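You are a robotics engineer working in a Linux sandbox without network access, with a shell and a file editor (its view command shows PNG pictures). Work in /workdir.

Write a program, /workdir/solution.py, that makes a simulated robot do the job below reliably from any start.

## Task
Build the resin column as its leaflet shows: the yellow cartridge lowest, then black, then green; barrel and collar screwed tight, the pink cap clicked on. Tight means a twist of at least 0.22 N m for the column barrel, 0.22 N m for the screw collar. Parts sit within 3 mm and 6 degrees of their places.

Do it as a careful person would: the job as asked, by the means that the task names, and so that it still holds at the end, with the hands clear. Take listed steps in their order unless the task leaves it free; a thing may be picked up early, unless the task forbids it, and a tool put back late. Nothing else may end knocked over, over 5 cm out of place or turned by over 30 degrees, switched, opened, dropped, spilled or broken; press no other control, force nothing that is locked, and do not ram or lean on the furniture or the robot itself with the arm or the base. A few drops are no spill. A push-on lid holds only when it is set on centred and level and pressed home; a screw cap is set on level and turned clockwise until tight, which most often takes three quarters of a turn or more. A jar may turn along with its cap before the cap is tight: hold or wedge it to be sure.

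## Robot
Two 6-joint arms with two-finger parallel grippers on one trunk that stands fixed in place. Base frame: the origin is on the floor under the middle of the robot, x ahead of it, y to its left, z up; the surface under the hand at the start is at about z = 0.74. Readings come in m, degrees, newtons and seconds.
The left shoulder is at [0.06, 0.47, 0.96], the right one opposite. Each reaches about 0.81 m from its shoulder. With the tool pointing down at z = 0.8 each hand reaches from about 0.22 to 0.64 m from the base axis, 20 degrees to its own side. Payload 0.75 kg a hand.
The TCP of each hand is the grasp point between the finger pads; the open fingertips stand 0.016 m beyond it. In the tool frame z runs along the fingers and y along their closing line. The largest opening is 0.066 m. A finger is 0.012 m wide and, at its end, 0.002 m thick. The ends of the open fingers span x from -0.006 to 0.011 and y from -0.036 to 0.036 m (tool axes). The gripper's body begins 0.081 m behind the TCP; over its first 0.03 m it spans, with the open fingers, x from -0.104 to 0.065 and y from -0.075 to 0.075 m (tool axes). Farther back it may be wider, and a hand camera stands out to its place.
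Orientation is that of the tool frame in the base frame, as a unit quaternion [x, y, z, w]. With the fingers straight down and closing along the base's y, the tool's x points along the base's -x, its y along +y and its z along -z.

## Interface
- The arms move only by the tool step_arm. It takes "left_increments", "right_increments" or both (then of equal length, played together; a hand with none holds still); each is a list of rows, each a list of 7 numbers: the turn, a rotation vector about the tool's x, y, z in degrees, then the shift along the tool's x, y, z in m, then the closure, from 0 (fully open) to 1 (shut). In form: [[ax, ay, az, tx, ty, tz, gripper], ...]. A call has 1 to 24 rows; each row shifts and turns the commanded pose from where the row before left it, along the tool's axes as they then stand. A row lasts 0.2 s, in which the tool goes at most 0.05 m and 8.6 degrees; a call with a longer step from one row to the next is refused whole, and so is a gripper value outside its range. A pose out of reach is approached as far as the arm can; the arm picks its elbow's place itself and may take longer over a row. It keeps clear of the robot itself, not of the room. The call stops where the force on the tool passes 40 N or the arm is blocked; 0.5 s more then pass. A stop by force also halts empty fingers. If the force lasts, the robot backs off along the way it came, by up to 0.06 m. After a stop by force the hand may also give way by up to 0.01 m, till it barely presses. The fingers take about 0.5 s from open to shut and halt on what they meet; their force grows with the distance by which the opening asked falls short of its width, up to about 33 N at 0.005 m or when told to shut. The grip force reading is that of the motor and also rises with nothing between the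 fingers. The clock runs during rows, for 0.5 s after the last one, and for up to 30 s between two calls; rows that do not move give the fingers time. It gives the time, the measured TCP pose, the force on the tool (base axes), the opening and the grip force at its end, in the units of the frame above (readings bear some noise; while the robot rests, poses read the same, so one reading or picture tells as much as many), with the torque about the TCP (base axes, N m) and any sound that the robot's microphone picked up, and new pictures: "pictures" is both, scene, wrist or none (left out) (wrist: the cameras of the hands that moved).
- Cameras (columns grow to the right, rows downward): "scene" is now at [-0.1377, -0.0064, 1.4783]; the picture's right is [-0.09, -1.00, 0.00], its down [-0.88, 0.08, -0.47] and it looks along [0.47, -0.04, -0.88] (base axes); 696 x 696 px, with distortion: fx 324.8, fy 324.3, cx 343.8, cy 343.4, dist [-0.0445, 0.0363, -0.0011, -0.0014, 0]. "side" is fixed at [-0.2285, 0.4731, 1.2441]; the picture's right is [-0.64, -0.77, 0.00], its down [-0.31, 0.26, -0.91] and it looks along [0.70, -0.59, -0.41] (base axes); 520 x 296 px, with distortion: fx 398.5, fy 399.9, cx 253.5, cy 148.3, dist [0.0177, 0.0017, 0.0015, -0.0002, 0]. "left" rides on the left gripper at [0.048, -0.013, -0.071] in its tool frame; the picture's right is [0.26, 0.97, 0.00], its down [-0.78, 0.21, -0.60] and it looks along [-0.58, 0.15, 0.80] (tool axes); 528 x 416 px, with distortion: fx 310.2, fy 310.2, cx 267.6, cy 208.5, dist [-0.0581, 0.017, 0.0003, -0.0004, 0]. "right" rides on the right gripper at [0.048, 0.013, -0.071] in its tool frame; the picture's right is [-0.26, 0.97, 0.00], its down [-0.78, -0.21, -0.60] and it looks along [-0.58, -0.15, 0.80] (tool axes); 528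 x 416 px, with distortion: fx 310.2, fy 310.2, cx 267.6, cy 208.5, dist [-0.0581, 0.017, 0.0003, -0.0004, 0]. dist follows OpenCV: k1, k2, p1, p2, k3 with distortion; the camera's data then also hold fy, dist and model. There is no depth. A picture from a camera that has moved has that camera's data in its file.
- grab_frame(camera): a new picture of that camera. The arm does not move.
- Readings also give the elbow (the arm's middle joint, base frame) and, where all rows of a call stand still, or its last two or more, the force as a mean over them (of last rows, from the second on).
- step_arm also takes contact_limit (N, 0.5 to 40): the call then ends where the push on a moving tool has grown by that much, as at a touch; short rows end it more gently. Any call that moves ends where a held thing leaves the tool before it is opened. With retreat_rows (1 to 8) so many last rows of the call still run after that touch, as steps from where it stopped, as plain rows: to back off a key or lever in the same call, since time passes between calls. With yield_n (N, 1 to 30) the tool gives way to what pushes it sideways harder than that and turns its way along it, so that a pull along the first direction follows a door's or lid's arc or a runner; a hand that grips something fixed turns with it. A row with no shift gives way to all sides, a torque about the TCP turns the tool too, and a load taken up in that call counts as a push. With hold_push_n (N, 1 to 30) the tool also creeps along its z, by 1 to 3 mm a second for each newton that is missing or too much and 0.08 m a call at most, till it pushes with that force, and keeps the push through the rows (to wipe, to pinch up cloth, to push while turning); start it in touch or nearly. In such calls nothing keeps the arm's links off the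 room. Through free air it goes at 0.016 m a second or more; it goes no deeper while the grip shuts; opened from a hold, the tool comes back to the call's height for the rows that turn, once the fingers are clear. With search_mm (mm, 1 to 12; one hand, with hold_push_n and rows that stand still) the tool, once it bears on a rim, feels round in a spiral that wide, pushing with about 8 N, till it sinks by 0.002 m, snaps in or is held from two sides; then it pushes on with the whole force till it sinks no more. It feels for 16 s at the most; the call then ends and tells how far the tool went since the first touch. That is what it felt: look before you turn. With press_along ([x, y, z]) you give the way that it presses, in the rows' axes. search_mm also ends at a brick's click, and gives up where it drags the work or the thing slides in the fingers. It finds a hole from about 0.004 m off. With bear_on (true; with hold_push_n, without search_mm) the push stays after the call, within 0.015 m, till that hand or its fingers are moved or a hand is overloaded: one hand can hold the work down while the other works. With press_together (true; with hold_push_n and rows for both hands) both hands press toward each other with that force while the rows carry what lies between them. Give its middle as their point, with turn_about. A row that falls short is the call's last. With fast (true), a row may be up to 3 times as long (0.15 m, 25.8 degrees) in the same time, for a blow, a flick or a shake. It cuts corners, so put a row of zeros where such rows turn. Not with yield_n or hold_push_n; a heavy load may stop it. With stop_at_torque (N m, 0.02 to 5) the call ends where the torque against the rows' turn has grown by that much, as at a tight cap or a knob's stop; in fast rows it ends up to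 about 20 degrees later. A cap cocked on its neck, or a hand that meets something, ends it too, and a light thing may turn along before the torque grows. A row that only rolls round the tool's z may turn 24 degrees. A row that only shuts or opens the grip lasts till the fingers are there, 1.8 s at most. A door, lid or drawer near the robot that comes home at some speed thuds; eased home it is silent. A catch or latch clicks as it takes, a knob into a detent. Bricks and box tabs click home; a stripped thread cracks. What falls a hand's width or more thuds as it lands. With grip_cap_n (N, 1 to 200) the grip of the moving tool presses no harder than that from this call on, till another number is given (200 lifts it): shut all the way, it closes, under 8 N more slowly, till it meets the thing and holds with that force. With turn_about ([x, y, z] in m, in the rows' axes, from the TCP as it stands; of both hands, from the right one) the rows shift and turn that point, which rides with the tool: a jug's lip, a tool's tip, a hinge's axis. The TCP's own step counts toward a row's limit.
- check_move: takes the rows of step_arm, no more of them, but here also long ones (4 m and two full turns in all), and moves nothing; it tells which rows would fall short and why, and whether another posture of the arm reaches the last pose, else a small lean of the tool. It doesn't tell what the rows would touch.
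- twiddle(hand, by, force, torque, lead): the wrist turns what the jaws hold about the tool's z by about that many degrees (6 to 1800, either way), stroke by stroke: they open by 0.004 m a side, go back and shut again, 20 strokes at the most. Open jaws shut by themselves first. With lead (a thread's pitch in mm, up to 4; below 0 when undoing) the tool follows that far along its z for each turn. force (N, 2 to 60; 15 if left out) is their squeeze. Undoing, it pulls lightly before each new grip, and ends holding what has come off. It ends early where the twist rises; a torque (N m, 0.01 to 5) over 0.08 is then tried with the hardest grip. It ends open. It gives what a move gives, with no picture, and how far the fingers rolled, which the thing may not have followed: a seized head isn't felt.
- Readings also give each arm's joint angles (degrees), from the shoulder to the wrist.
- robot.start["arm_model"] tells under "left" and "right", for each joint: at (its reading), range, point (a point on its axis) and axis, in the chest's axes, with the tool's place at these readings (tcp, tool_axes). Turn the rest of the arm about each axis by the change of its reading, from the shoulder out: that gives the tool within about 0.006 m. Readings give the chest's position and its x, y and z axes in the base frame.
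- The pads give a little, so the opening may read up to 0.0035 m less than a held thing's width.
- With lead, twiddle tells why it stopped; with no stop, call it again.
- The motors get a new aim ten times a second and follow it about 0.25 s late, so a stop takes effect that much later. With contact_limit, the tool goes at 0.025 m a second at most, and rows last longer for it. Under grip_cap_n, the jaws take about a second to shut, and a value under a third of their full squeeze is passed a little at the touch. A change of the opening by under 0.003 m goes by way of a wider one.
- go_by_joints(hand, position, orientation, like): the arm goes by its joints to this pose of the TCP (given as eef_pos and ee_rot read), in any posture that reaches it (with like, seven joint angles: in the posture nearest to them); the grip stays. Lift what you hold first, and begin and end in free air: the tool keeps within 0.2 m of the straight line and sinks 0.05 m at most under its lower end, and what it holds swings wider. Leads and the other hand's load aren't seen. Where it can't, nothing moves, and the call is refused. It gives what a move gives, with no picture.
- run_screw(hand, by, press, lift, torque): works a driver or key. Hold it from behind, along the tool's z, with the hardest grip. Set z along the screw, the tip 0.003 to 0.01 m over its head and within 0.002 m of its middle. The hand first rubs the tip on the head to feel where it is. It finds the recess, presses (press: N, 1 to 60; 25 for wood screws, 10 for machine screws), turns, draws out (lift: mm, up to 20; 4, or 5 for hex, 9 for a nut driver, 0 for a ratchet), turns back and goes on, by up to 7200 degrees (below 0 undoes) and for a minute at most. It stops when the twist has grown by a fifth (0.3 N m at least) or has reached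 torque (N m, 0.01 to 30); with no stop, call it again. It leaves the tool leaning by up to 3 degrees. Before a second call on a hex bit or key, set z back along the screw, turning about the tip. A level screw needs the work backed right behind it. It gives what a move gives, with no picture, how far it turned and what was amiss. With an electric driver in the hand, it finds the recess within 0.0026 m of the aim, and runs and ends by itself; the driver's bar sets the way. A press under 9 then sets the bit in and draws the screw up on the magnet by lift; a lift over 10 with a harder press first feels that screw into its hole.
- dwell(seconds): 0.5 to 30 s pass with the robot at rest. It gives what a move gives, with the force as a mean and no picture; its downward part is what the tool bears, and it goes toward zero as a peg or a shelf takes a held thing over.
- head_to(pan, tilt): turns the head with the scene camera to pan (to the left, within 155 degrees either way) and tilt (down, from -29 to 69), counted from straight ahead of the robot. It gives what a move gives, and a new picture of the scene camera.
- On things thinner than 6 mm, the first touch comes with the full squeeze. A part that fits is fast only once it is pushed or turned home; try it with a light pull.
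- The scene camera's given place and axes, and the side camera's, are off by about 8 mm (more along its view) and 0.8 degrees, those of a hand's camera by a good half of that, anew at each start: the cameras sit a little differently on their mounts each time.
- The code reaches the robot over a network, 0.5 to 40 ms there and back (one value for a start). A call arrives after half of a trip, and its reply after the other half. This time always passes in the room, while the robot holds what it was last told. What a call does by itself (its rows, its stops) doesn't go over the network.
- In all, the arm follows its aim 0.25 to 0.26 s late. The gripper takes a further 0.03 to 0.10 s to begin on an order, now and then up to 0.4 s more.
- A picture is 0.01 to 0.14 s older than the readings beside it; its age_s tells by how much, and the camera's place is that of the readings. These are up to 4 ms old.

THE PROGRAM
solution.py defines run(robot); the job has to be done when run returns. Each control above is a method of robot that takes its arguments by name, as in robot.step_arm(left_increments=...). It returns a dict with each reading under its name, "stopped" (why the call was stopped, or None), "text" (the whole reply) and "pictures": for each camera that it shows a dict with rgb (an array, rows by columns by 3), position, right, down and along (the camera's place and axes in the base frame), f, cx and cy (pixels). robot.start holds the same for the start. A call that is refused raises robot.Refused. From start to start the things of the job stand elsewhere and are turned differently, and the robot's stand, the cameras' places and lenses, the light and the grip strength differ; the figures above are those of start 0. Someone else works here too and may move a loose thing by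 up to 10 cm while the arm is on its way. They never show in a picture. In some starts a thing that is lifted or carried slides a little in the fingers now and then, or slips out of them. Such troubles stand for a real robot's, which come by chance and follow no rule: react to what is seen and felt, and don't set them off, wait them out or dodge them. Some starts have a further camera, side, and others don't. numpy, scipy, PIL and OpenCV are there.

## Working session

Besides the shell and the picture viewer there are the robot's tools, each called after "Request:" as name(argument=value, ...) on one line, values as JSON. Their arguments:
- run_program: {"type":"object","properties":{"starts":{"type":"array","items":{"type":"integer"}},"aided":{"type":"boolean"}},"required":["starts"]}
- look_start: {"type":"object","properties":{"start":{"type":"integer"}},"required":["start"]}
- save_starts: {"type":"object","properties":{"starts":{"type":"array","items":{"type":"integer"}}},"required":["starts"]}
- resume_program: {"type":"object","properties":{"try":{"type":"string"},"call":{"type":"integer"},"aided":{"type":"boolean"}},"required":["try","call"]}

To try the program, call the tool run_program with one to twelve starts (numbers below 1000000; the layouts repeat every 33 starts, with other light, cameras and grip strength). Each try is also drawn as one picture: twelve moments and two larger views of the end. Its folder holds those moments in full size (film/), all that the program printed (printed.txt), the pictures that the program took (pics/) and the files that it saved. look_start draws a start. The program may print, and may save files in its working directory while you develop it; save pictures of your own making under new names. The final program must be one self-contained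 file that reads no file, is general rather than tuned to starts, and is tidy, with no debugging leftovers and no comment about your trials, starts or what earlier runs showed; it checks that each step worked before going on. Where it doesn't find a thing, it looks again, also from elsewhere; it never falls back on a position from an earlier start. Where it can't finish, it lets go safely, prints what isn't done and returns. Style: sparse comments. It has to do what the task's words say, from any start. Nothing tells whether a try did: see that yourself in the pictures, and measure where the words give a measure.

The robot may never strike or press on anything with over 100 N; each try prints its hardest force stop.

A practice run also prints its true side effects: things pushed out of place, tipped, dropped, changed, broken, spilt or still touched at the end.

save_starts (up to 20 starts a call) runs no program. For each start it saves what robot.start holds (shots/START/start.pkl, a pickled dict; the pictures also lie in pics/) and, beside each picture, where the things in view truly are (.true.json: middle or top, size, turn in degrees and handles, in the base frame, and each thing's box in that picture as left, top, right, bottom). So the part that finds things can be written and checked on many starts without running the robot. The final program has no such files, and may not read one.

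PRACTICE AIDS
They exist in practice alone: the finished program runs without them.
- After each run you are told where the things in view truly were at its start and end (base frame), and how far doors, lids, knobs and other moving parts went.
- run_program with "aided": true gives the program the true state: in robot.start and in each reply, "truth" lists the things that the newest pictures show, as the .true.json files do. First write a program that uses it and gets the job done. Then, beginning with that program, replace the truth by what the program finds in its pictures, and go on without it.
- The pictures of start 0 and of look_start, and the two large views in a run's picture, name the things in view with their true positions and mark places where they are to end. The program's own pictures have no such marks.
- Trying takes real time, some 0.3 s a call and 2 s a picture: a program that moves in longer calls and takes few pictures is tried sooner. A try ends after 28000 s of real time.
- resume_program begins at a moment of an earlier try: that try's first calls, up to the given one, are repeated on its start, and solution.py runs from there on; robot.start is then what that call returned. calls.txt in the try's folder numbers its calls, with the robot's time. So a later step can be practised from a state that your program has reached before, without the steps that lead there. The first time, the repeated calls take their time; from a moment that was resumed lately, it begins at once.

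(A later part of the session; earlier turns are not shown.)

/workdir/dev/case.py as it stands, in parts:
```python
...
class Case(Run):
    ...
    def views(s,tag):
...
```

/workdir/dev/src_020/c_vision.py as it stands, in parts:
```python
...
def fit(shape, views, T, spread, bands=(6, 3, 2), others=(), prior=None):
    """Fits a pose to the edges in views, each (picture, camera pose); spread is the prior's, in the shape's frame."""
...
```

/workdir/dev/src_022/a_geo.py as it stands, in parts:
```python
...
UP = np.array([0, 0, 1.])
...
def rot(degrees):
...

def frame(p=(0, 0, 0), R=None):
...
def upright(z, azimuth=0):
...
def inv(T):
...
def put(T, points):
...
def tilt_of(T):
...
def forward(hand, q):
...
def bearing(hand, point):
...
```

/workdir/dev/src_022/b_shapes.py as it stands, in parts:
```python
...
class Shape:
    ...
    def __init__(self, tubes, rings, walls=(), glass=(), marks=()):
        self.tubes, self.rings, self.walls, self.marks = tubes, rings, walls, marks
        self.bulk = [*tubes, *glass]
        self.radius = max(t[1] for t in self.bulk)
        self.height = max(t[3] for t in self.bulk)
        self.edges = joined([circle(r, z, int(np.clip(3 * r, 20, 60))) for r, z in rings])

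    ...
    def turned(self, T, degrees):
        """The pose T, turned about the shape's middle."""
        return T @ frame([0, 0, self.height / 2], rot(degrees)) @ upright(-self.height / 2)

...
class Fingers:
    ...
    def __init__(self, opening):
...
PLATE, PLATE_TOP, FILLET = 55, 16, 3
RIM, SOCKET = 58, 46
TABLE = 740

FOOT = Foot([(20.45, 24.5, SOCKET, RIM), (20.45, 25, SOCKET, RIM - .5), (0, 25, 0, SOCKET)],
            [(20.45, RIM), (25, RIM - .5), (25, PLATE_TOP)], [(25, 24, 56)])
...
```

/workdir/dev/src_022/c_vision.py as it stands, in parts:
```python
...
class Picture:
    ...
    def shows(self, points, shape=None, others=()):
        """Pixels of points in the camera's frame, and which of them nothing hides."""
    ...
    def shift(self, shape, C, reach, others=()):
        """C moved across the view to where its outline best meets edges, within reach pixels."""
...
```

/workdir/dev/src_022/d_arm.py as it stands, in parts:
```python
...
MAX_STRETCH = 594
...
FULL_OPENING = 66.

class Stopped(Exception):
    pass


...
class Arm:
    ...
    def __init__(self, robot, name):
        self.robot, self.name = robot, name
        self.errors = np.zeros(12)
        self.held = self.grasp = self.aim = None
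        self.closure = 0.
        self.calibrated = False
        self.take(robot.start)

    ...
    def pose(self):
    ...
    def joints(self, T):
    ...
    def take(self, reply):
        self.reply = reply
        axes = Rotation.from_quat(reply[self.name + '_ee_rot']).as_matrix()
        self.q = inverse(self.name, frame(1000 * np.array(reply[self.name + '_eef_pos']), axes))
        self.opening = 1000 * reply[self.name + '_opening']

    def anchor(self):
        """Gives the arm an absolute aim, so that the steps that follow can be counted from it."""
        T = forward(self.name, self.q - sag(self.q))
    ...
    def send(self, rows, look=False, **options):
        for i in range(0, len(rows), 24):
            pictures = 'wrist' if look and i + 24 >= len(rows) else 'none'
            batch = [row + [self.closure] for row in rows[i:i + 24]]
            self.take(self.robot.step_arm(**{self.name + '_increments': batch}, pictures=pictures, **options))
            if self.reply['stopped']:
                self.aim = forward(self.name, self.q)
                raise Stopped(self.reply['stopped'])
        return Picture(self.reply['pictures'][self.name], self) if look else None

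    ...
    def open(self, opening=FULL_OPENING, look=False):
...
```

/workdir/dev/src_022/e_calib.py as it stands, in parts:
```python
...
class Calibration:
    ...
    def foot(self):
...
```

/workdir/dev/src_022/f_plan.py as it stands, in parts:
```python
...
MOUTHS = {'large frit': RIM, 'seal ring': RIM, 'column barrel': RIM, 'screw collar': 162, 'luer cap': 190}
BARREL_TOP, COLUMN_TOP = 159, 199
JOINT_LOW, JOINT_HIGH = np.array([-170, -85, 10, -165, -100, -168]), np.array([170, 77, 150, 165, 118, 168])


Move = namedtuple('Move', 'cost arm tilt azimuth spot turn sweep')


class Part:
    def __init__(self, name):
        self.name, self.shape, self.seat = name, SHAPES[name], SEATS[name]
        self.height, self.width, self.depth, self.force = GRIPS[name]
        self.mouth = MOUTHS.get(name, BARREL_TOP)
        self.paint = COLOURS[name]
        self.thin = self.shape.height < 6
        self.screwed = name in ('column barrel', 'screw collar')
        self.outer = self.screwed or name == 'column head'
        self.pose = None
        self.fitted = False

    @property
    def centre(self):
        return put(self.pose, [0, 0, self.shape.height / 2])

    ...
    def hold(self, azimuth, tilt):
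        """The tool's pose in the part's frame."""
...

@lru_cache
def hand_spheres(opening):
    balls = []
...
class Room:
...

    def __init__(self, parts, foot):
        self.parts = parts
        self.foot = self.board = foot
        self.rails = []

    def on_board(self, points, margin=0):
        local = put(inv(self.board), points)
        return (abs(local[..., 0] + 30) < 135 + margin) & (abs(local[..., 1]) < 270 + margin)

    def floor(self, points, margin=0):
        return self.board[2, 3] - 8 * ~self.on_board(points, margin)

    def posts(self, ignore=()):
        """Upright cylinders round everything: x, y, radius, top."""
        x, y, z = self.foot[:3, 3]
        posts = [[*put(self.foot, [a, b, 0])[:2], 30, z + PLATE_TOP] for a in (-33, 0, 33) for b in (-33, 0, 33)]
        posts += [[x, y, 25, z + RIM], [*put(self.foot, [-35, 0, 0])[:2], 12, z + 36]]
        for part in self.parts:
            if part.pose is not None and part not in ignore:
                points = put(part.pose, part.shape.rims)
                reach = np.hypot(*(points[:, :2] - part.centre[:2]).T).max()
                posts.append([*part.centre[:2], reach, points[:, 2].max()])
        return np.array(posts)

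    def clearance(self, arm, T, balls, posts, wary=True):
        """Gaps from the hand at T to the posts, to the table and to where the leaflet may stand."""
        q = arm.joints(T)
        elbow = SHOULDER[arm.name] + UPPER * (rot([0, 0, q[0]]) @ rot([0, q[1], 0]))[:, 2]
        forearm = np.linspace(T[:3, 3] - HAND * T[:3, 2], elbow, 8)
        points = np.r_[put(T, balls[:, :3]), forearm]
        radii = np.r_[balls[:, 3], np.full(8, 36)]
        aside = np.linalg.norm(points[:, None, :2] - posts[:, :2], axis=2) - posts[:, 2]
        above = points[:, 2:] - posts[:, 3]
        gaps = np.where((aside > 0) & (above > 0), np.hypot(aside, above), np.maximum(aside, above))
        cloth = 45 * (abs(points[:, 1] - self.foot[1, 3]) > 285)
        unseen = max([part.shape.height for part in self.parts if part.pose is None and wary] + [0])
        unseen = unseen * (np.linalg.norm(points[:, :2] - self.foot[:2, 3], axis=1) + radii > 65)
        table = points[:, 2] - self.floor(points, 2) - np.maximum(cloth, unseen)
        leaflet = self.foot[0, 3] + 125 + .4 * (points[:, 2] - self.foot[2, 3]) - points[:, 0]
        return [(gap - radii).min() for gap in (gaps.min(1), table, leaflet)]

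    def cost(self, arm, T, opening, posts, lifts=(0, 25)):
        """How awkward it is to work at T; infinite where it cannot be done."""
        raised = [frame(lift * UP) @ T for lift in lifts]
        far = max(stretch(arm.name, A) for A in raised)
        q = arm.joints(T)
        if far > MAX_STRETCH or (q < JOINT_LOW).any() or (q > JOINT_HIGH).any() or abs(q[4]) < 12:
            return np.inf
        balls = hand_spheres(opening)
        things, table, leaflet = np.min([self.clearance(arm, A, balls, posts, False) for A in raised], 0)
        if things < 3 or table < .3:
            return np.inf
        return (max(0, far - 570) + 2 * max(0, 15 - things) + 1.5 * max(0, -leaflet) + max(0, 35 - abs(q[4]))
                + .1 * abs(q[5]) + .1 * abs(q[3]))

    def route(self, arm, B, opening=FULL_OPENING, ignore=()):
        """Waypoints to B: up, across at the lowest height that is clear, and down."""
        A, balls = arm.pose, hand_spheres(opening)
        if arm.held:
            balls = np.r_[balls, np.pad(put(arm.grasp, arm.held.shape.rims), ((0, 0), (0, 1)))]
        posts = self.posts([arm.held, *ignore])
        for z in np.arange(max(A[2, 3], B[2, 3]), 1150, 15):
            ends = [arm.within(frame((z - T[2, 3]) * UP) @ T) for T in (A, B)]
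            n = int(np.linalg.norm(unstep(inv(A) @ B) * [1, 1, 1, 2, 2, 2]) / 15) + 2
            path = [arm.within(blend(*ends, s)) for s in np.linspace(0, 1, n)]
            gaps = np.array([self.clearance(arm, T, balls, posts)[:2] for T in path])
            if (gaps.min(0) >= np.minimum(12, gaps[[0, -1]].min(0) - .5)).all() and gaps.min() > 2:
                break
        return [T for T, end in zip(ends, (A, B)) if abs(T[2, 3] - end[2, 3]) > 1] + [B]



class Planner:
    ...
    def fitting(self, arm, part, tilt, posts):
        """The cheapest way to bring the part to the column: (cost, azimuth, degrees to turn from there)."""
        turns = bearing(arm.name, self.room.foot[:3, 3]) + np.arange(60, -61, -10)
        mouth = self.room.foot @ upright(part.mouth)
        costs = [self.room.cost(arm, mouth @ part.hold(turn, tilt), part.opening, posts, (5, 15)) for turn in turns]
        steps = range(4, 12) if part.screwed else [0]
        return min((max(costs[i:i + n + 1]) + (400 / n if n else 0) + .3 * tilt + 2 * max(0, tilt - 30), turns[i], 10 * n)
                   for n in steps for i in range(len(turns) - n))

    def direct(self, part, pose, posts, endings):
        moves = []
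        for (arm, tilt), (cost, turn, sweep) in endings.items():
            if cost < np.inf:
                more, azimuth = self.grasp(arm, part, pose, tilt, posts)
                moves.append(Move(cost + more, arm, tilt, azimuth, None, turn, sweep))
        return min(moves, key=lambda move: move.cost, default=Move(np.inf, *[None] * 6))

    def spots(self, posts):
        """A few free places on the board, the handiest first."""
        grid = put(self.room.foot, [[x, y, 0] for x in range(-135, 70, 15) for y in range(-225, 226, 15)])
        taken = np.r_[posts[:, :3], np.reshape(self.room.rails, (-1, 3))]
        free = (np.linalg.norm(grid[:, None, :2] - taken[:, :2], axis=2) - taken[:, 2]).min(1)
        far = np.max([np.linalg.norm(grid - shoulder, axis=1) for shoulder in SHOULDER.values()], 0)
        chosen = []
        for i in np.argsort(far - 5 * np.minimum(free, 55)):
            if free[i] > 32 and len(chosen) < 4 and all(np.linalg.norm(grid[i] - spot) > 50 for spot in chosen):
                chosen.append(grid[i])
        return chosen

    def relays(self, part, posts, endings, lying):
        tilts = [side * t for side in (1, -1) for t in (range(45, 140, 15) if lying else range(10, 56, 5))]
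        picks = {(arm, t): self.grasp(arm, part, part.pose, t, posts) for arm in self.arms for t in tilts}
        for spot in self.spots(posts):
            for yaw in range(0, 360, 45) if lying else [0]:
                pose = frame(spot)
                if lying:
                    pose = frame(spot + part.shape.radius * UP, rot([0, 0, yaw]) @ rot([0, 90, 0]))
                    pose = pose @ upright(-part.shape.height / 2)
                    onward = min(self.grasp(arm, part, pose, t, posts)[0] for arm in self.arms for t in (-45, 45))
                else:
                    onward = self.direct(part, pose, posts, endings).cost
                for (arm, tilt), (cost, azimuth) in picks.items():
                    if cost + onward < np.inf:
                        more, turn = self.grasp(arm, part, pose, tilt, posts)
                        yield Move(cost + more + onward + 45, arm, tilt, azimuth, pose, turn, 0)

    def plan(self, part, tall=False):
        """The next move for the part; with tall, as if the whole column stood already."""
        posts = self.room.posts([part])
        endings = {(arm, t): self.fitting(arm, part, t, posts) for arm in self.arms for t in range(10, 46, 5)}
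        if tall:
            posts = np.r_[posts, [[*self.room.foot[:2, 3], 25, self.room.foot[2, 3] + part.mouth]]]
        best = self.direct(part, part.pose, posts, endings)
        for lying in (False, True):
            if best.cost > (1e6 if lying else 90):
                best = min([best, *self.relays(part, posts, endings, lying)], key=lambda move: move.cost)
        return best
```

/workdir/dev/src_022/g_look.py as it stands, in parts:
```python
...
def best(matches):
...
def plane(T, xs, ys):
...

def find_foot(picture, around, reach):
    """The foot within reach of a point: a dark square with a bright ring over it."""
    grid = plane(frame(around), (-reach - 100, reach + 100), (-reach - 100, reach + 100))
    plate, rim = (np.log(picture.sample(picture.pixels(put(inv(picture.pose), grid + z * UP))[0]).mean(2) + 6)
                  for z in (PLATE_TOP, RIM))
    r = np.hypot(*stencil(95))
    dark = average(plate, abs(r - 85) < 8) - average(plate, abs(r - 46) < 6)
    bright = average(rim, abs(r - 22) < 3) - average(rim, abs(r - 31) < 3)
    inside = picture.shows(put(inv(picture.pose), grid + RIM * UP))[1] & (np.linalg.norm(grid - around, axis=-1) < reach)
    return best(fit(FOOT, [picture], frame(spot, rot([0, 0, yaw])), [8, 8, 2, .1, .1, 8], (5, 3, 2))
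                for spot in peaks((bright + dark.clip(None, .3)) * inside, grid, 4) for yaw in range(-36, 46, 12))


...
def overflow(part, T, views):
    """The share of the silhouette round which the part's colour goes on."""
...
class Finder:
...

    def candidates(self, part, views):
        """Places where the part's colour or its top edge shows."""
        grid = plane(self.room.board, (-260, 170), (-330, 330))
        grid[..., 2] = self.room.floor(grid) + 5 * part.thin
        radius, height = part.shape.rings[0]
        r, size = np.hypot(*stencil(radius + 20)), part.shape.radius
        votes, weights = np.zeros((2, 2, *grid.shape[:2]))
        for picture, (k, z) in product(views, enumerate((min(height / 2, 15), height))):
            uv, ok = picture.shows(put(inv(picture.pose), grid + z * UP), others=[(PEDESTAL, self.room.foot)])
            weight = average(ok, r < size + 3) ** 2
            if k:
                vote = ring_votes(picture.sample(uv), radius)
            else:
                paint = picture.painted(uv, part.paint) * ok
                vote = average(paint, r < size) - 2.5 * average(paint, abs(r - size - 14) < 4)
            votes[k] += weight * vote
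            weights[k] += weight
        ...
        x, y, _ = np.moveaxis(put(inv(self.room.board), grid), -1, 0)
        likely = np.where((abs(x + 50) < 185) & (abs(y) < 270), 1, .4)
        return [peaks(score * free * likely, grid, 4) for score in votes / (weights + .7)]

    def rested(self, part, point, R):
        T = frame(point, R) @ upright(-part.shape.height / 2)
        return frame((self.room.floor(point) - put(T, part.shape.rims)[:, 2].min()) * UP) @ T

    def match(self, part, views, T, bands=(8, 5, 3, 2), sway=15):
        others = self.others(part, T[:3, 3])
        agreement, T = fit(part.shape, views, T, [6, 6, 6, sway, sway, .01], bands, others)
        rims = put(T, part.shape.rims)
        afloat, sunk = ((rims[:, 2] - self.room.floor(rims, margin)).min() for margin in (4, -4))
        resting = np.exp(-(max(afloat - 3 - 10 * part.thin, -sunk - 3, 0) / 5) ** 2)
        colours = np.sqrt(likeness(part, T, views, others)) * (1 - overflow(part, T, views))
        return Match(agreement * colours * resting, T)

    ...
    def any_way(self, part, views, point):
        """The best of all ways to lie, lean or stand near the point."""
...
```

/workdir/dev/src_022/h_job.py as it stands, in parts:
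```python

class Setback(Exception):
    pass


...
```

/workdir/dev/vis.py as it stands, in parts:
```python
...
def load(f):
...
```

```bash
cd /workdir; python - <<'E'
import re
def sub(f, a, b, n=1):
    s=open(f).read(); assert a in s, (f,a); open(f,'w').write(s.replace(a,b) if n==0 else s.replace(a,b,n))
f='src/d_arm.py'
sub(f,"""class Stopped(Exception):
    pass
""","""class Setback(Exception):
    pass
""")
sub(f,"""        self.held = self.grasp = self.aim = None
        self.closure = 0.
        self.calibrated = False
""","""        self.held = self.grasp = self.grey = None
        self.closure, self.clicks = 0., 0
""")
sub(f,"""        self.opening = 1000 * reply[self.name + '_opening']
""","""        self.opening = 1000 * reply[self.name + '_opening']
        self.roll_torque = axes[:, 2] @ reply[self.name + '_wrist_torque']
        self.clicks += 'click' in reply['text']
""")
sub(f,"""                self.aim = forward(self.name, self.q)
                raise Stopped(self.reply['stopped'])
""","""                why = self.reply['stopped']
                self.anchor()
                raise Setback(why)
""")
f='src/f_plan.py'
sub(f,"""        self.pose = None
        self.fitted = False
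""","""        self.pose = self.last_seen = None
        self.sure = self.fitted = self.fast = False
        self.turned = 0
""")
sub(f,"""    def __init__(self, parts, foot):
        self.parts = parts
        self.foot = self.board = foot
        self.rails = []

    def on_board(self, points, margin=0):
        local = put(inv(self.board), points)
        return (abs(local[..., 0] + 30) < 135 + margin) & (abs(local[..., 1]) < 270 + margin)

    def floor(self, points, margin=0):
        return self.board[2, 3] - 8 * ~self.on_board(points, margin)
""","""    def __init__(self, parts, foot=None):
        self.parts = parts
        self.foot = self.board = foot
        self.rails = []

    @property
    def axis(self):
        return frame(self.foot[:3, 3])

    def floor(self, points, margin=0):
        \"\"\"The height of the table, the board or the foot's plate under the points.\"\"\"
        board = (abs(put(inv(self.board), points)[..., :2] + [30, 0]) - [135, 270]).max(-1) < margin
        plate = abs(put(inv(self.foot), points)[..., :2]).max(-1) - PLATE < margin
        return self.board[2, 3] + np.where(plate, PLATE_TOP, -BOARD * ~board)
""")
sub(f,"""        posts = [[*put(self.foot, [a, b, 0])[:2], 30, z + PLATE_TOP] for a in (-33, 0, 33) for b in (-33, 0, 33)]
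        posts += [[x, y, 25, z + RIM],""","""        posts = [[x, y, 25, z + RIM],""")
sub(f,"""    def clearance(self, arm, T, balls, posts, wary=True):
        \"\"\"Gaps from the hand at T to the posts, to the table and to where the leaflet may stand.\"\"\"""",
"""    def clearance(self, arm, T, balls, posts, strays=()):
        \"\"\"Gaps from the hand at T to the posts, to the table (where strays may be anywhere) and to the leaflet.\"\"\"""")
sub(f,"""        cloth = 45 * (abs(points[:, 1] - self.foot[1, 3]) > 285)
        unseen = max([part.shape.height for part in self.parts if part.pose is None and wary] + [0])
        unseen = unseen * (np.linalg.norm(points[:, :2] - self.foot[:2, 3], axis=1) + radii > 65)
        table = points[:, 2] - self.floor(points, 2) - np.maximum(cloth, unseen)
        leaflet = self.foot[0, 3] + 125 + .4 * (points[:, 2] - self.foot[2, 3]) - points[:, 0]
""","""        x, y, z = (points - self.board[:3, 3]).T
        off_plate = np.linalg.norm(points[:, :2] - self.foot[:2, 3], axis=1) + radii > 65
        clutter = np.maximum(45 * (abs(y) > 285), max([part.shape.height for part in strays] + [0]) * off_plate)
        table = points[:, 2] - self.floor(points, radii + 1) - clutter
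        leaflet = 125 + .4 * z - x
""")
sub(f,"""        q = arm.joints(T)
        if far > MAX_STRETCH or (q < JOINT_LOW).any() or (q > JOINT_HIGH).any() or abs(q[4]) < 12:
            return np.inf
""","""        q = arm.joints(T)
        if far > MAX_STRETCH or not allowed(q):
            return np.inf
""")
sub(f,"self.clearance(arm, A, balls, posts, False)","self.clearance(arm, A, balls, posts)")
sub(f,"""@lru_cache
def hand_spheres""","""def allowed(q):
    return (q > JOINT_LOW).all() and (q < JOINT_HIGH).all() and abs(q[4]) > 12


@lru_cache
def hand_spheres""")
sub(f,"""    def route(self, arm, B, opening=FULL_OPENING, ignore=()):""","""    def route(self, arm, B):""")
sub(f,"""        A, balls = arm.pose, hand_spheres(opening)""","""        A, balls = arm.pose, hand_spheres(FULL_OPENING)""")
sub(f,"""        posts = self.posts([arm.held, *ignore])
""","""        posts = self.posts([arm.held])
        loose = [part for part in self.parts if not (part.fitted or part.turned or part is arm.held)]
""")
sub(f,"self.clearance(arm, T, balls, posts)[:2] for T in path","self.clearance(arm, T, balls, posts, loose)[:2] for T in path")
sub(f,"""+ [B]



class""","""+ [B]


class""")
sub(f,"""        mouth = self.room.foot @ upright(part.mouth)
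""","""        mouth = self.room.axis @ upright(part.mouth)
""")
sub(f,"""        grid = put(self.room.foot, [[x, y, 0] for x in range(-135, 70, 15) for y in range(-225, 226, 15)])
        taken = np.r_[posts[:, :3], np.reshape(self.room.rails, (-1, 3))]
""","""        grid = put(self.room.board, [[x, y, 0] for x in range(-135, 70, 15) for y in range(-225, 226, 15)])
        taken = np.array([*posts[:, :3], *self.room.rails, [*self.room.foot[:2, 3], 72]])
""")
sub(f,"""    def plan(self, part, tall=False):
        \"\"\"The next move for the part; with tall, as if the whole column stood already.\"\"\"
""","""    def firm_grip(self, arm, part):
        \"\"\"The azimuth and tilt for the last twist: steep, so that the wrist's roll gives it and feels it.\"\"\"
        posts, straight = self.room.posts([part]), bearing(arm.name, self.room.foot[:3, 3])
        seat = self.room.axis @ upright(part.seat)
        return min(product(straight + np.arange(-30, 31, 10), range(0, 50, 5)), key=lambda grip: (
            self.room.cost(arm, seat @ part.hold(*grip), part.opening, posts, (6,))
            + 4 * grip[1] + .5 * abs(grip[0] - straight)))

    def plan(self, part, tall=False, aside=False):
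        \"\"\"The next move for the part. Tall: as if the column stood already; aside: to a spot in any case.\"\"\"
""")
sub(f,"""        best = self.direct(part, part.pose, posts, endings)
""","""        best = NO_MOVE if aside else self.direct(part, part.pose, posts, endings)
""")
sub(f,"default=Move(np.inf, *[None] * 6))","default=NO_MOVE)")
sub(f,"""turn sweep')
""","""turn sweep')
NO_MOVE = Move(np.inf, *[None] * 6)
""")
sub(f,"""JOINT_LOW, JOINT_HIGH = np.array([-170, -85, 10, -165, -100, -168]), np.array([170, 77, 150, 165, 118, 168])


""","""JOINT_LOW, JOINT_HIGH = np.array([-170, -85, 10, -165, -100, -168]), np.array([170, 77, 150, 165, 118, 168])

""")
sub(f,"BARREL_TOP, COLUMN_TOP = 159, 199","BARREL_TOP = 159")
sub('src/b_shapes.py',"TABLE = 740","TABLE, BOARD = 740, 8")
f='src/g_look.py'
sub(f,"def find_foot(picture, around, reach):","def find_foot(picture, around, reach, shape=FOOT):")
sub(f,"return best(fit(FOOT, [picture]","return best(fit(shape, [picture]")
sub(f,"""    def match(self, part, views, T, bands=(8, 5, 3, 2), sway=15):
        others = self.others(part, T[:3, 3])
        agreement, T = fit(part.shape, views, T, [6, 6, 6, sway, sway, .01], bands, others)
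""","""    def match(self, part, views, T, bands=(8, 5, 3, 2), sway=15, rise=6):
        others = self.others(part, T[:3, 3])
        agreement, T = fit(part.shape, views, T, [6, 6, rise, sway, sway, .01], bands, others)
""")
sub(f,"(1 - overflow(part, T, views))","(1 - overflow(part, T, views) * (part.paint != 'clear'))")
s=open(f).read().rstrip('\n')+'''

    def closely(self, part, views, point):
        """The part's pose near a point, from close pictures."""
        spots = [spots[0] for spots in self.candidates(part, views, point)]
        found = best(self.any_way(part, views, spot) for spot in apart([*spots, point], 3))
        if found.pose is not None:
            found = best([found, self.any_way(part, views, put(found.pose, part.shape.middle))])
        return found

    def follow_up(self, part, views):
        """The part's pose in the pictures taken on the way to it."""
        picture, middle = views[-1], part.shape.middle
        eye = picture.pose[:3, 3]
        ray = put(picture.pose @ picture.shift(part.shape, inv(picture.pose) @ part.pose, 25), middle) - eye
        shifted = frame(eye + ray * (part.centre[2] - eye[2]) / ray[2] - part.centre) @ part.pose
        sway, rise = (.3, 1.5) if tilt_of(part.pose) < 1 else (2, 3)
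        return best(self.match(part, views, T, (6, 3, 2), sway, rise) for T in (part.pose, shifted))
'''
open(f,'w').write(s)
sub(f,"""    def candidates(self, part, views):
        \"\"\"Places where the part's colour or its top edge shows.\"\"\"
        grid = plane(self.room.board, (-260, 170), (-330, 330))
""","""    def candidates(self, part, views, near=None):
        \"\"\"Places where the part's colour shows, and places where its top edge does.\"\"\"
        grid = plane(self.room.board, (-260, 170), (-400, 400))
""")
sub(f,"""        likely = np.where((abs(x + 50) < 185) & (abs(y) < 270), 1, .4)
""","""        usual = (abs(x + 50) < 185) & (abs(y) < 270)
        likely = np.where(usual, 1, .4) if near is None else np.linalg.norm((grid - near)[..., :2], axis=-1) < 35
""")
sub(f,"""def find_foot(""","""def apart(points, distance):
    kept = []
    for point in points:
        if all(np.linalg.norm((point - other)[:2]) > distance for other in kept):
            kept.append(point)
    return kept


def find_foot(""")
sub('src/b_shapes.py',"""        self.edges = joined""","""        self.middle = self.height / 2 * UP
        self.edges = joined""")
sub('src/b_shapes.py',"frame([0, 0, self.height / 2], rot(degrees)) @ upright(-self.height / 2)","frame(self.middle, rot(degrees)) @ frame(-self.middle)")
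sub('src/f_plan.py',"put(self.pose, [0, 0, self.shape.height / 2])","put(self.pose, self.shape.middle)")
sub('src/f_plan.py',"pose = pose @ upright(-part.shape.height / 2)","pose = pose @ frame(-part.shape.middle)")
sub('src/g_look.py',"frame(point, R) @ upright(-part.shape.height / 2)","frame(point, R) @ frame(-part.shape.middle)")
E
python - <<'E'
import pickle
s=pickle.load(open('/workdir/shots/0/start.pkl','rb')); print(s.keys()); print(s['text'][:1500] if 'text' in s else None)
E
grep -h REPLY runs/*/log.txt | cut -d' ' -f3- | sort | uniq -c | sort -rn | head -20
```

```text
dict_keys(['stopped', 'text', 'clock', 'left_eef_pos', 'left_ee_rot', 'left_force', 'left_wrist_torque', 'left_opening', 'left_gripper_force', 'left_joint angles', 'left_elbow', 'right_eef_pos', 'right_ee_rot', 'right_force', 'right_wrist_torque', 'right_opening', 'right_gripper_force', 'right_joint angles', 'right_elbow', 'chest position', 'chest axes', 'head pan, tilt', 'pictures', 'arm_model'])
clock: 0.0
left_eef_pos: [0.3848, 0.1609, 0.9681]
left_ee_rot: [0.002, 1.0, 0.006, -0.005]
left_force: [0.1, -1.0, 0.6]
left_wrist_torque: [0.0, -0.01, -0.01]
left_opening: 0.066
left_gripper_force: 0.1
left_joint angles: [43.6, 19.6, 0.0, 80.9, 0.0, 80.5, 43.4]
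left_elbow: [0.1733, 0.3613, 1.2227]
right_eef_pos: [0.3135, -0.1617, 1.0872]
right_ee_rot: [-0.003, 1.0, -0.004, -0.006]
right_force: [-0.4, 0.7, -0.4]
right_wrist_torque: [0.01, 0.03, -0.02]
right_opening: 0.066
right_gripper_force: 0.0
right_joint angles: [50.4, 8.8, 0.0, 73.6, 0.3, 98.4, 50.1]
right_elbow: [0.1269, -0.3884, 1.2467]
chest position: [0.0, -0.0001, 0.9601]
chest axes: [[1.0, 0.0, 0.0], [0.0, 1.0, 0.0], [0.0, 0.0, 1.0]]
head pan, tilt: [-5.2, 61.8]
     57    REPLY None stops so far: 2, the hardest at 46 N
     17    REPLY None heard: thud
     16    REPLY None taken
      3    REPLY None heard: thud, thud
      2    REPLY stopped in row 5 (left hand): the held thing left the tool; the commanded pose is now the measured one stopped in row 5 (left hand): the held thing left the tool; the commanded pose is now the measured one
      2    REPLY stopped in row 4 (left hand): the held thing left the tool; the commanded pose is now the measured one stopped in row 4 (left hand): the held thing left the tool; the commanded pose is now the measured one
      1    REPLY stopped in row 9 (left hand): the held thing left the tool; the commanded pose is now the measured one stopped in row 9 (left hand): the held thing left the tool; the commanded pose is now the measured one
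      1    REPLY stopped in row 5 (left hand): the force on the tool passed its limit at 46 N (the readings are from after the stop); the commanded pose is now the measured one stops so far: 2, the hardest at 46 N | stopped in row 5 (left hand): the force on the tool passed its limit at 46 N (the readings are from after the stop); the commanded pose is now the measured one
      1    REPLY stopped in row 4 (left hand): the force on the tool passed its limit at 46 N (the readings are from after the stop); the commanded pose is now the measured one stops so far: 1, the hardest at 46 N | stopped in row 4 (left hand): the force on the tool passed its limit at 46 N (the readings are from after the stop); the commanded pose is now the measured one
      1    REPLY stopped in row 15 (left hand): the force on the tool changed by as much as was asked; the commanded pose now lies on the row's line, as far along as the tool got stops so far: 2, the hardest at 46 N | stopped in row 15 (left hand): the force on the tool changed by as much as was asked; the commanded pose now lies on the row's line, as far along as the tool got
      1    REPLY stopped in row 13 (left hand): the force on the tool changed by as much as was asked; the commanded pose now lies on the row's line, as far along as the tool got stopped in row 13 (left hand): the force on the tool changed by as much as was asked; the commanded pose now lies on the row's line, as far along as the tool got
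      1    REPLY stopped in row 11 (left hand): the force on the tool passed its limit at 40 N (the readings are from after the stop); the commanded pose is now the measured one stops so far: 1, the hardest at 40 N | stopped in row 11 (left hand): the force on the tool passed its limit at 40 N (the readings are from after the stop); the commanded pose is now the measured one
      1    REPLY stopped in row 1 (left hand): the held thing left the tool; the commanded pose is now the measured one stopped in row 1 (left hand): the held thing left the tool; the commanded pose is now the measured one
      1    REPLY None the left wrist leant on something, up to 7 N
      1    REPLY None heard: snap
```

```bash
cd /workdir; grep -B6 -A4 "heard: snap" runs/*/log.txt | cut -c1-220; grep -l "left the tool" runs/*/log.txt; grep -B3 -A1 "left the tool" runs/*/log.txt | cut -c1-200 | head -50
```

```text
runs/019_start3/log.txt-[770 1336] shut 11.9 12.1 [ 0.07  0.55 -0.38 -0.29  0.18 -0.18]
runs/019_start3/log.txt-[771 1338] in hand [ 0.35  0.01  0.11 -0.03  0.11  0.  ] 0.38 11.9 T[460, 220, 781] t0 z[773, 789] @771
runs/019_start3/log.txt-[772 1342] in hand [ 0.04 -0.04 -0.01 -0.09 -0.   -0.  ] 0.54 11.9 T[519, 120, 963] t0 z[955, 971] @772
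runs/019_start3/log.txt-[772 1342] target [-0.06 -0.1   0.04  0.    0.    0.  ] 0.3
runs/019_start3/log.txt-[773 1344] in hand [-0.17 -0.04  0.09 -0.04  0.18 -0.  ] 0.5 11.9 T[523, 119, 960] t1 z[952, 969] @773
runs/019_start3/log.txt-[773 1344] target [-0.04 -0.1   0.05  0.    0.   -0.  ] 0.27
runs/019_start3/log.txt:[774 1346]    REPLY None heard: snap
runs/019_start3/log.txt-[774 1346] lower 193 [  0.3   -0.39 195.67  -0.15   0.14] [-3.7, 2.7, -0.6] 
runs/019_start3/log.txt-[784 1358] settled False 10 [  0.65  -0.4  194.56   0.13   0.21]
runs/019_start3/log.txt-[785 1360] lower 187 [  0.73  -0.52 194.48  -0.97   0.63] [-0.8, 1.1, 3.9] T[521, 119, 953] t0 z[945, 961] @785
runs/019_start3/log.txt-[786 1361] in hand [ 0.36  0.1   0.51 -0.05  0.37  0.  ] 0.64 11.9 T[520, 120, 954] t1 z[945, 962] @786
runs/011_start9/log.txt
runs/014_start9/log.txt
runs/019_start3/log.txt
runs/019_start5/log.txt
runs/019_start9/log.txt
runs/020_start35/log.txt
runs/011_start9/log.txt-[48 110] seen seal ring [380.44  10.76 758.49] [ 0.45 -0.18  0.34] 0.55 T[370, 5, 760] t0 z[758, 761] @48
runs/011_start9/log.txt-[59 130] at part [-3.17 -1.56 -0.08] False [ 0.95 -2.83 -2.3   0.11  0.35 -1.9 ]
runs/011_start9/log.txt-[60 131] shut 37.7 10.8 [ 1.53 -4.   -3.    0.11  0.23 -1.9 ]
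runs/011_start9/log.txt:[61 132]    REPLY stopped in row 4 (left hand): the held thing left the tool; the commanded pose is now the measured one stopped in row 4 (left hand): the held thing left the t
--
runs/014_start9/log.txt-[139 434] stroke [ -0.1    0.95  -0.55   0.2   -0.14 -60.58] [-0.08, -0.27, 0.12] [-2.8, 1.7, -2.4] 39.1 T[471, 120, 856] t0 z[803, 909] @139 -5.0 T[471, 120, 777] t0 z[748, 80
runs/014_start9/log.txt-[146 459] stroke [  0.21   1.99  -0.26   0.45   0.08 -60.23] [0.19, -0.17, 0.06] [-4.1, 3.5, -1.7] 38.3 T[471, 120, 856] t0 z[803, 909] @146 -65.0 T[471, 120, 778] t0 z[748, 80
runs/014_start9/log.txt-[154 488] stroke [ -0.11   1.72  -0.22   0.4    0.05 -60.46] [0.0, -0.16, 0.0] [-6.0, 2.7, -0.8] 38.6 T[471, 120, 856] t0 z[803, 909] @154 -128.0 T[471, 120, 778] t0 z[749, 807
runs/014_start9/log.txt:[165 531]    REPLY stopped in row 5 (left hand): the held thing left the tool; the commanded pose is now the measured one stopped in row 5 (left hand): the held thing left the 
runs/014_start9/log.txt-[166 535] stroke [  6.84  -3.37  11.06   0.    -1.51 -59.95] [0.06, 0.03, -0.1] [1.3, -0.2, -0.2] 0.0 T[471, 120, 856] t0 z[803, 909] @166 -128.0 T[471, 120, 778] t0 z[749, 807
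--
runs/019_start3/log.txt-[176 346] stroke 768 lag -1.09 [-4.75 -9.06 59.88] [0.03, -0.01, 0.27] [4.8, -5.9, -0.9] 38.2 T[511, 117, 854] t0 z[801, 908] @176 162.0 -99.0
runs/019_start3/log.txt-[177 348] stroke 780 lag 0.65 [ -8.67 -13.38  59.81] [-0.13, 0.12, 0.03] [1.7, -4.4, -1.6] 36.9 T[507, 116, 854] t0 z[801, 907] @177 158.0 -103.0
runs/019_start3/log.txt-[181 356] stroke 792 lag -0.33 [-1.02 -7.7  61.9 ] [-0.29, -0.19, 0.11] [-1.2, -0.6, -0.1] 32.4 T[504, 116, 855] t1 z[802, 909] @181 157.0 -104.0
runs/019_start3/log.txt:[182 357]    REPLY stopped in row 5 (left hand): the held thing left the tool; the commanded pose is now the measured one stopped in row 5 (left hand): the held thing left the 
runs/019_start3/log.txt-[182 357] stop 804 lag -6.52 [ 3.43 -5.92 63.61] [0.04, 0.05, 0.02] [0.1, -0.7, -0.8] 0.0 T[501, 117, 857] t3 z[803, 911] @182 157.0 -104.0
--
runs/019_start5/log.txt-[552 1076] stroke 696 lag -0.12 [ -1.59   1.   140.87] [0.16, 0.12, -0.02] [2.5, -1.9, -0.3] 0.0 T[283, 171, 754] t170 z[740, 769] @552 -6.0 -108.0
runs/019_start5/log.txt-[553 1079] stroke 708 lag 0.12 [ -1.89   1.1  140.81] [-0.14, -0.15, 0.05] [-1.9, 1.3, -2.4] 0.0 T[283, 171, 754] t170 z[740, 769] @553 -6.0 -108.0
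runs/019_start5/log.txt-[554 1081] stroke 720 lag 0.14 [ -2.01   0.54 140.95] [0.15, 0.15, -0.03] [2.0, -1.2, -0.6] 0.0 T[283, 171, 754] t170 z[740, 769] @554 -6.0 -108.0
runs/019_start5/log.txt:[558 1089]    REPLY stopped in row 1 (left hand): the held thing left the tool; the commanded pose is now the measured one stopped in row 1 (left hand): the held thing left the
--
runs/019_start9/log.txt-[154 322] stroke 768 lag 0.26 [ -7.55 -12.71  50.92] [0.08, 0.05, 0.08] [2.6, -7.2, -1.1] 36.7 T[455, 116, 855] t1 z[802, 909] @154 34.0 -103.0
runs/019_start9/log.txt-[155 324] stroke 780 lag 1.07 [ -9.65 -15.41  51.93] [-0.11, 0.07, 0.01] [-1.2, -3.4, -0.4] 34.2 T[453, 117, 856] t2 z[802, 910] @155 32.0 -105.0
runs/019_start9/log.txt-[161 335] stroke 792 lag 0.18 [-3.82 -8.21 53.82] [0.12, 0.06, 0.07] [1.3, -3.0, -0.6] 25.6 T[447, 116, 857] t3 z[802, 911] @161 33.0 -105.0
runs/019_start9/log.txt:[162 336]    REPLY stopped in row 4 (left hand): the held thing left the tool; the commanded pose is now the measured one stopped in row 4 (left hand): the held thing left the 
runs/019_start9/log.txt-[162 336] stop 804 lag -10.32 [ 0.82 -9.64 55.05] [-0.15, -0.11, 0.02] [-3.4, 3.2, 0.2] 0.0 T[446, 117, 858] t4 z[802, 913] @162 34.0 -104.0
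--
runs/020_start35/log.txt-[330 688] twist 0.35 4.12 [-33.22 -14.5  142.07  -0.48  -0.07] [0.05, 0.46, -0.05] [3.2, -4.3, 5.8] 44.8 T[447, 164, 905] t0 z[895, 916] @330 177.0 -112.0
runs/020_start35/log.txt-[332 691] twist 0.4 4.06 [-33.06 -14.64 141.85  -0.73  -0.04] [0.05, 0.7, -0.02] [6.0, -3.4, 7.9] 44.8 T[448, 164, 905] t0 z[895, 916] @332 177.0 -112.0
runs/020_start35/log.txt-[334 693] twist 0.4 4.22 [-33.   -14.78 141.75  -0.76  -0.02] [0.07, 0.73, -0.01] [5.3, -4.6, 8.5] 44.8 T[448, 164, 905] t0 z[895, 915] @334 177.0 -112.0
runs/020_start35/log.txt:[340 706]    REPLY stopped in row 9 (left hand): the held thing left the tool; the commanded pose is now the measured one stopped in row 9 (left hand): the held thing left the
runs/020_start35/log.txt-[340 706] Traceback (most recent call last):
--
runs/020_start35/log.txt-           ~~~~~~~~~^^^^^^^^^^^^^^^^^^^^^^^
runs/020_start35/log.txt-  File "solution.py", line 439, in send
runs/020_start35/log.txt-    raise Stopped(self.reply['stopped'])
runs/020_start35/log.txt:<run_path>.Stopped: stopped in row 9 (left hand): the held thing left the tool; the commanded pose is now the measured one
runs/020_start35/log.txt-
```

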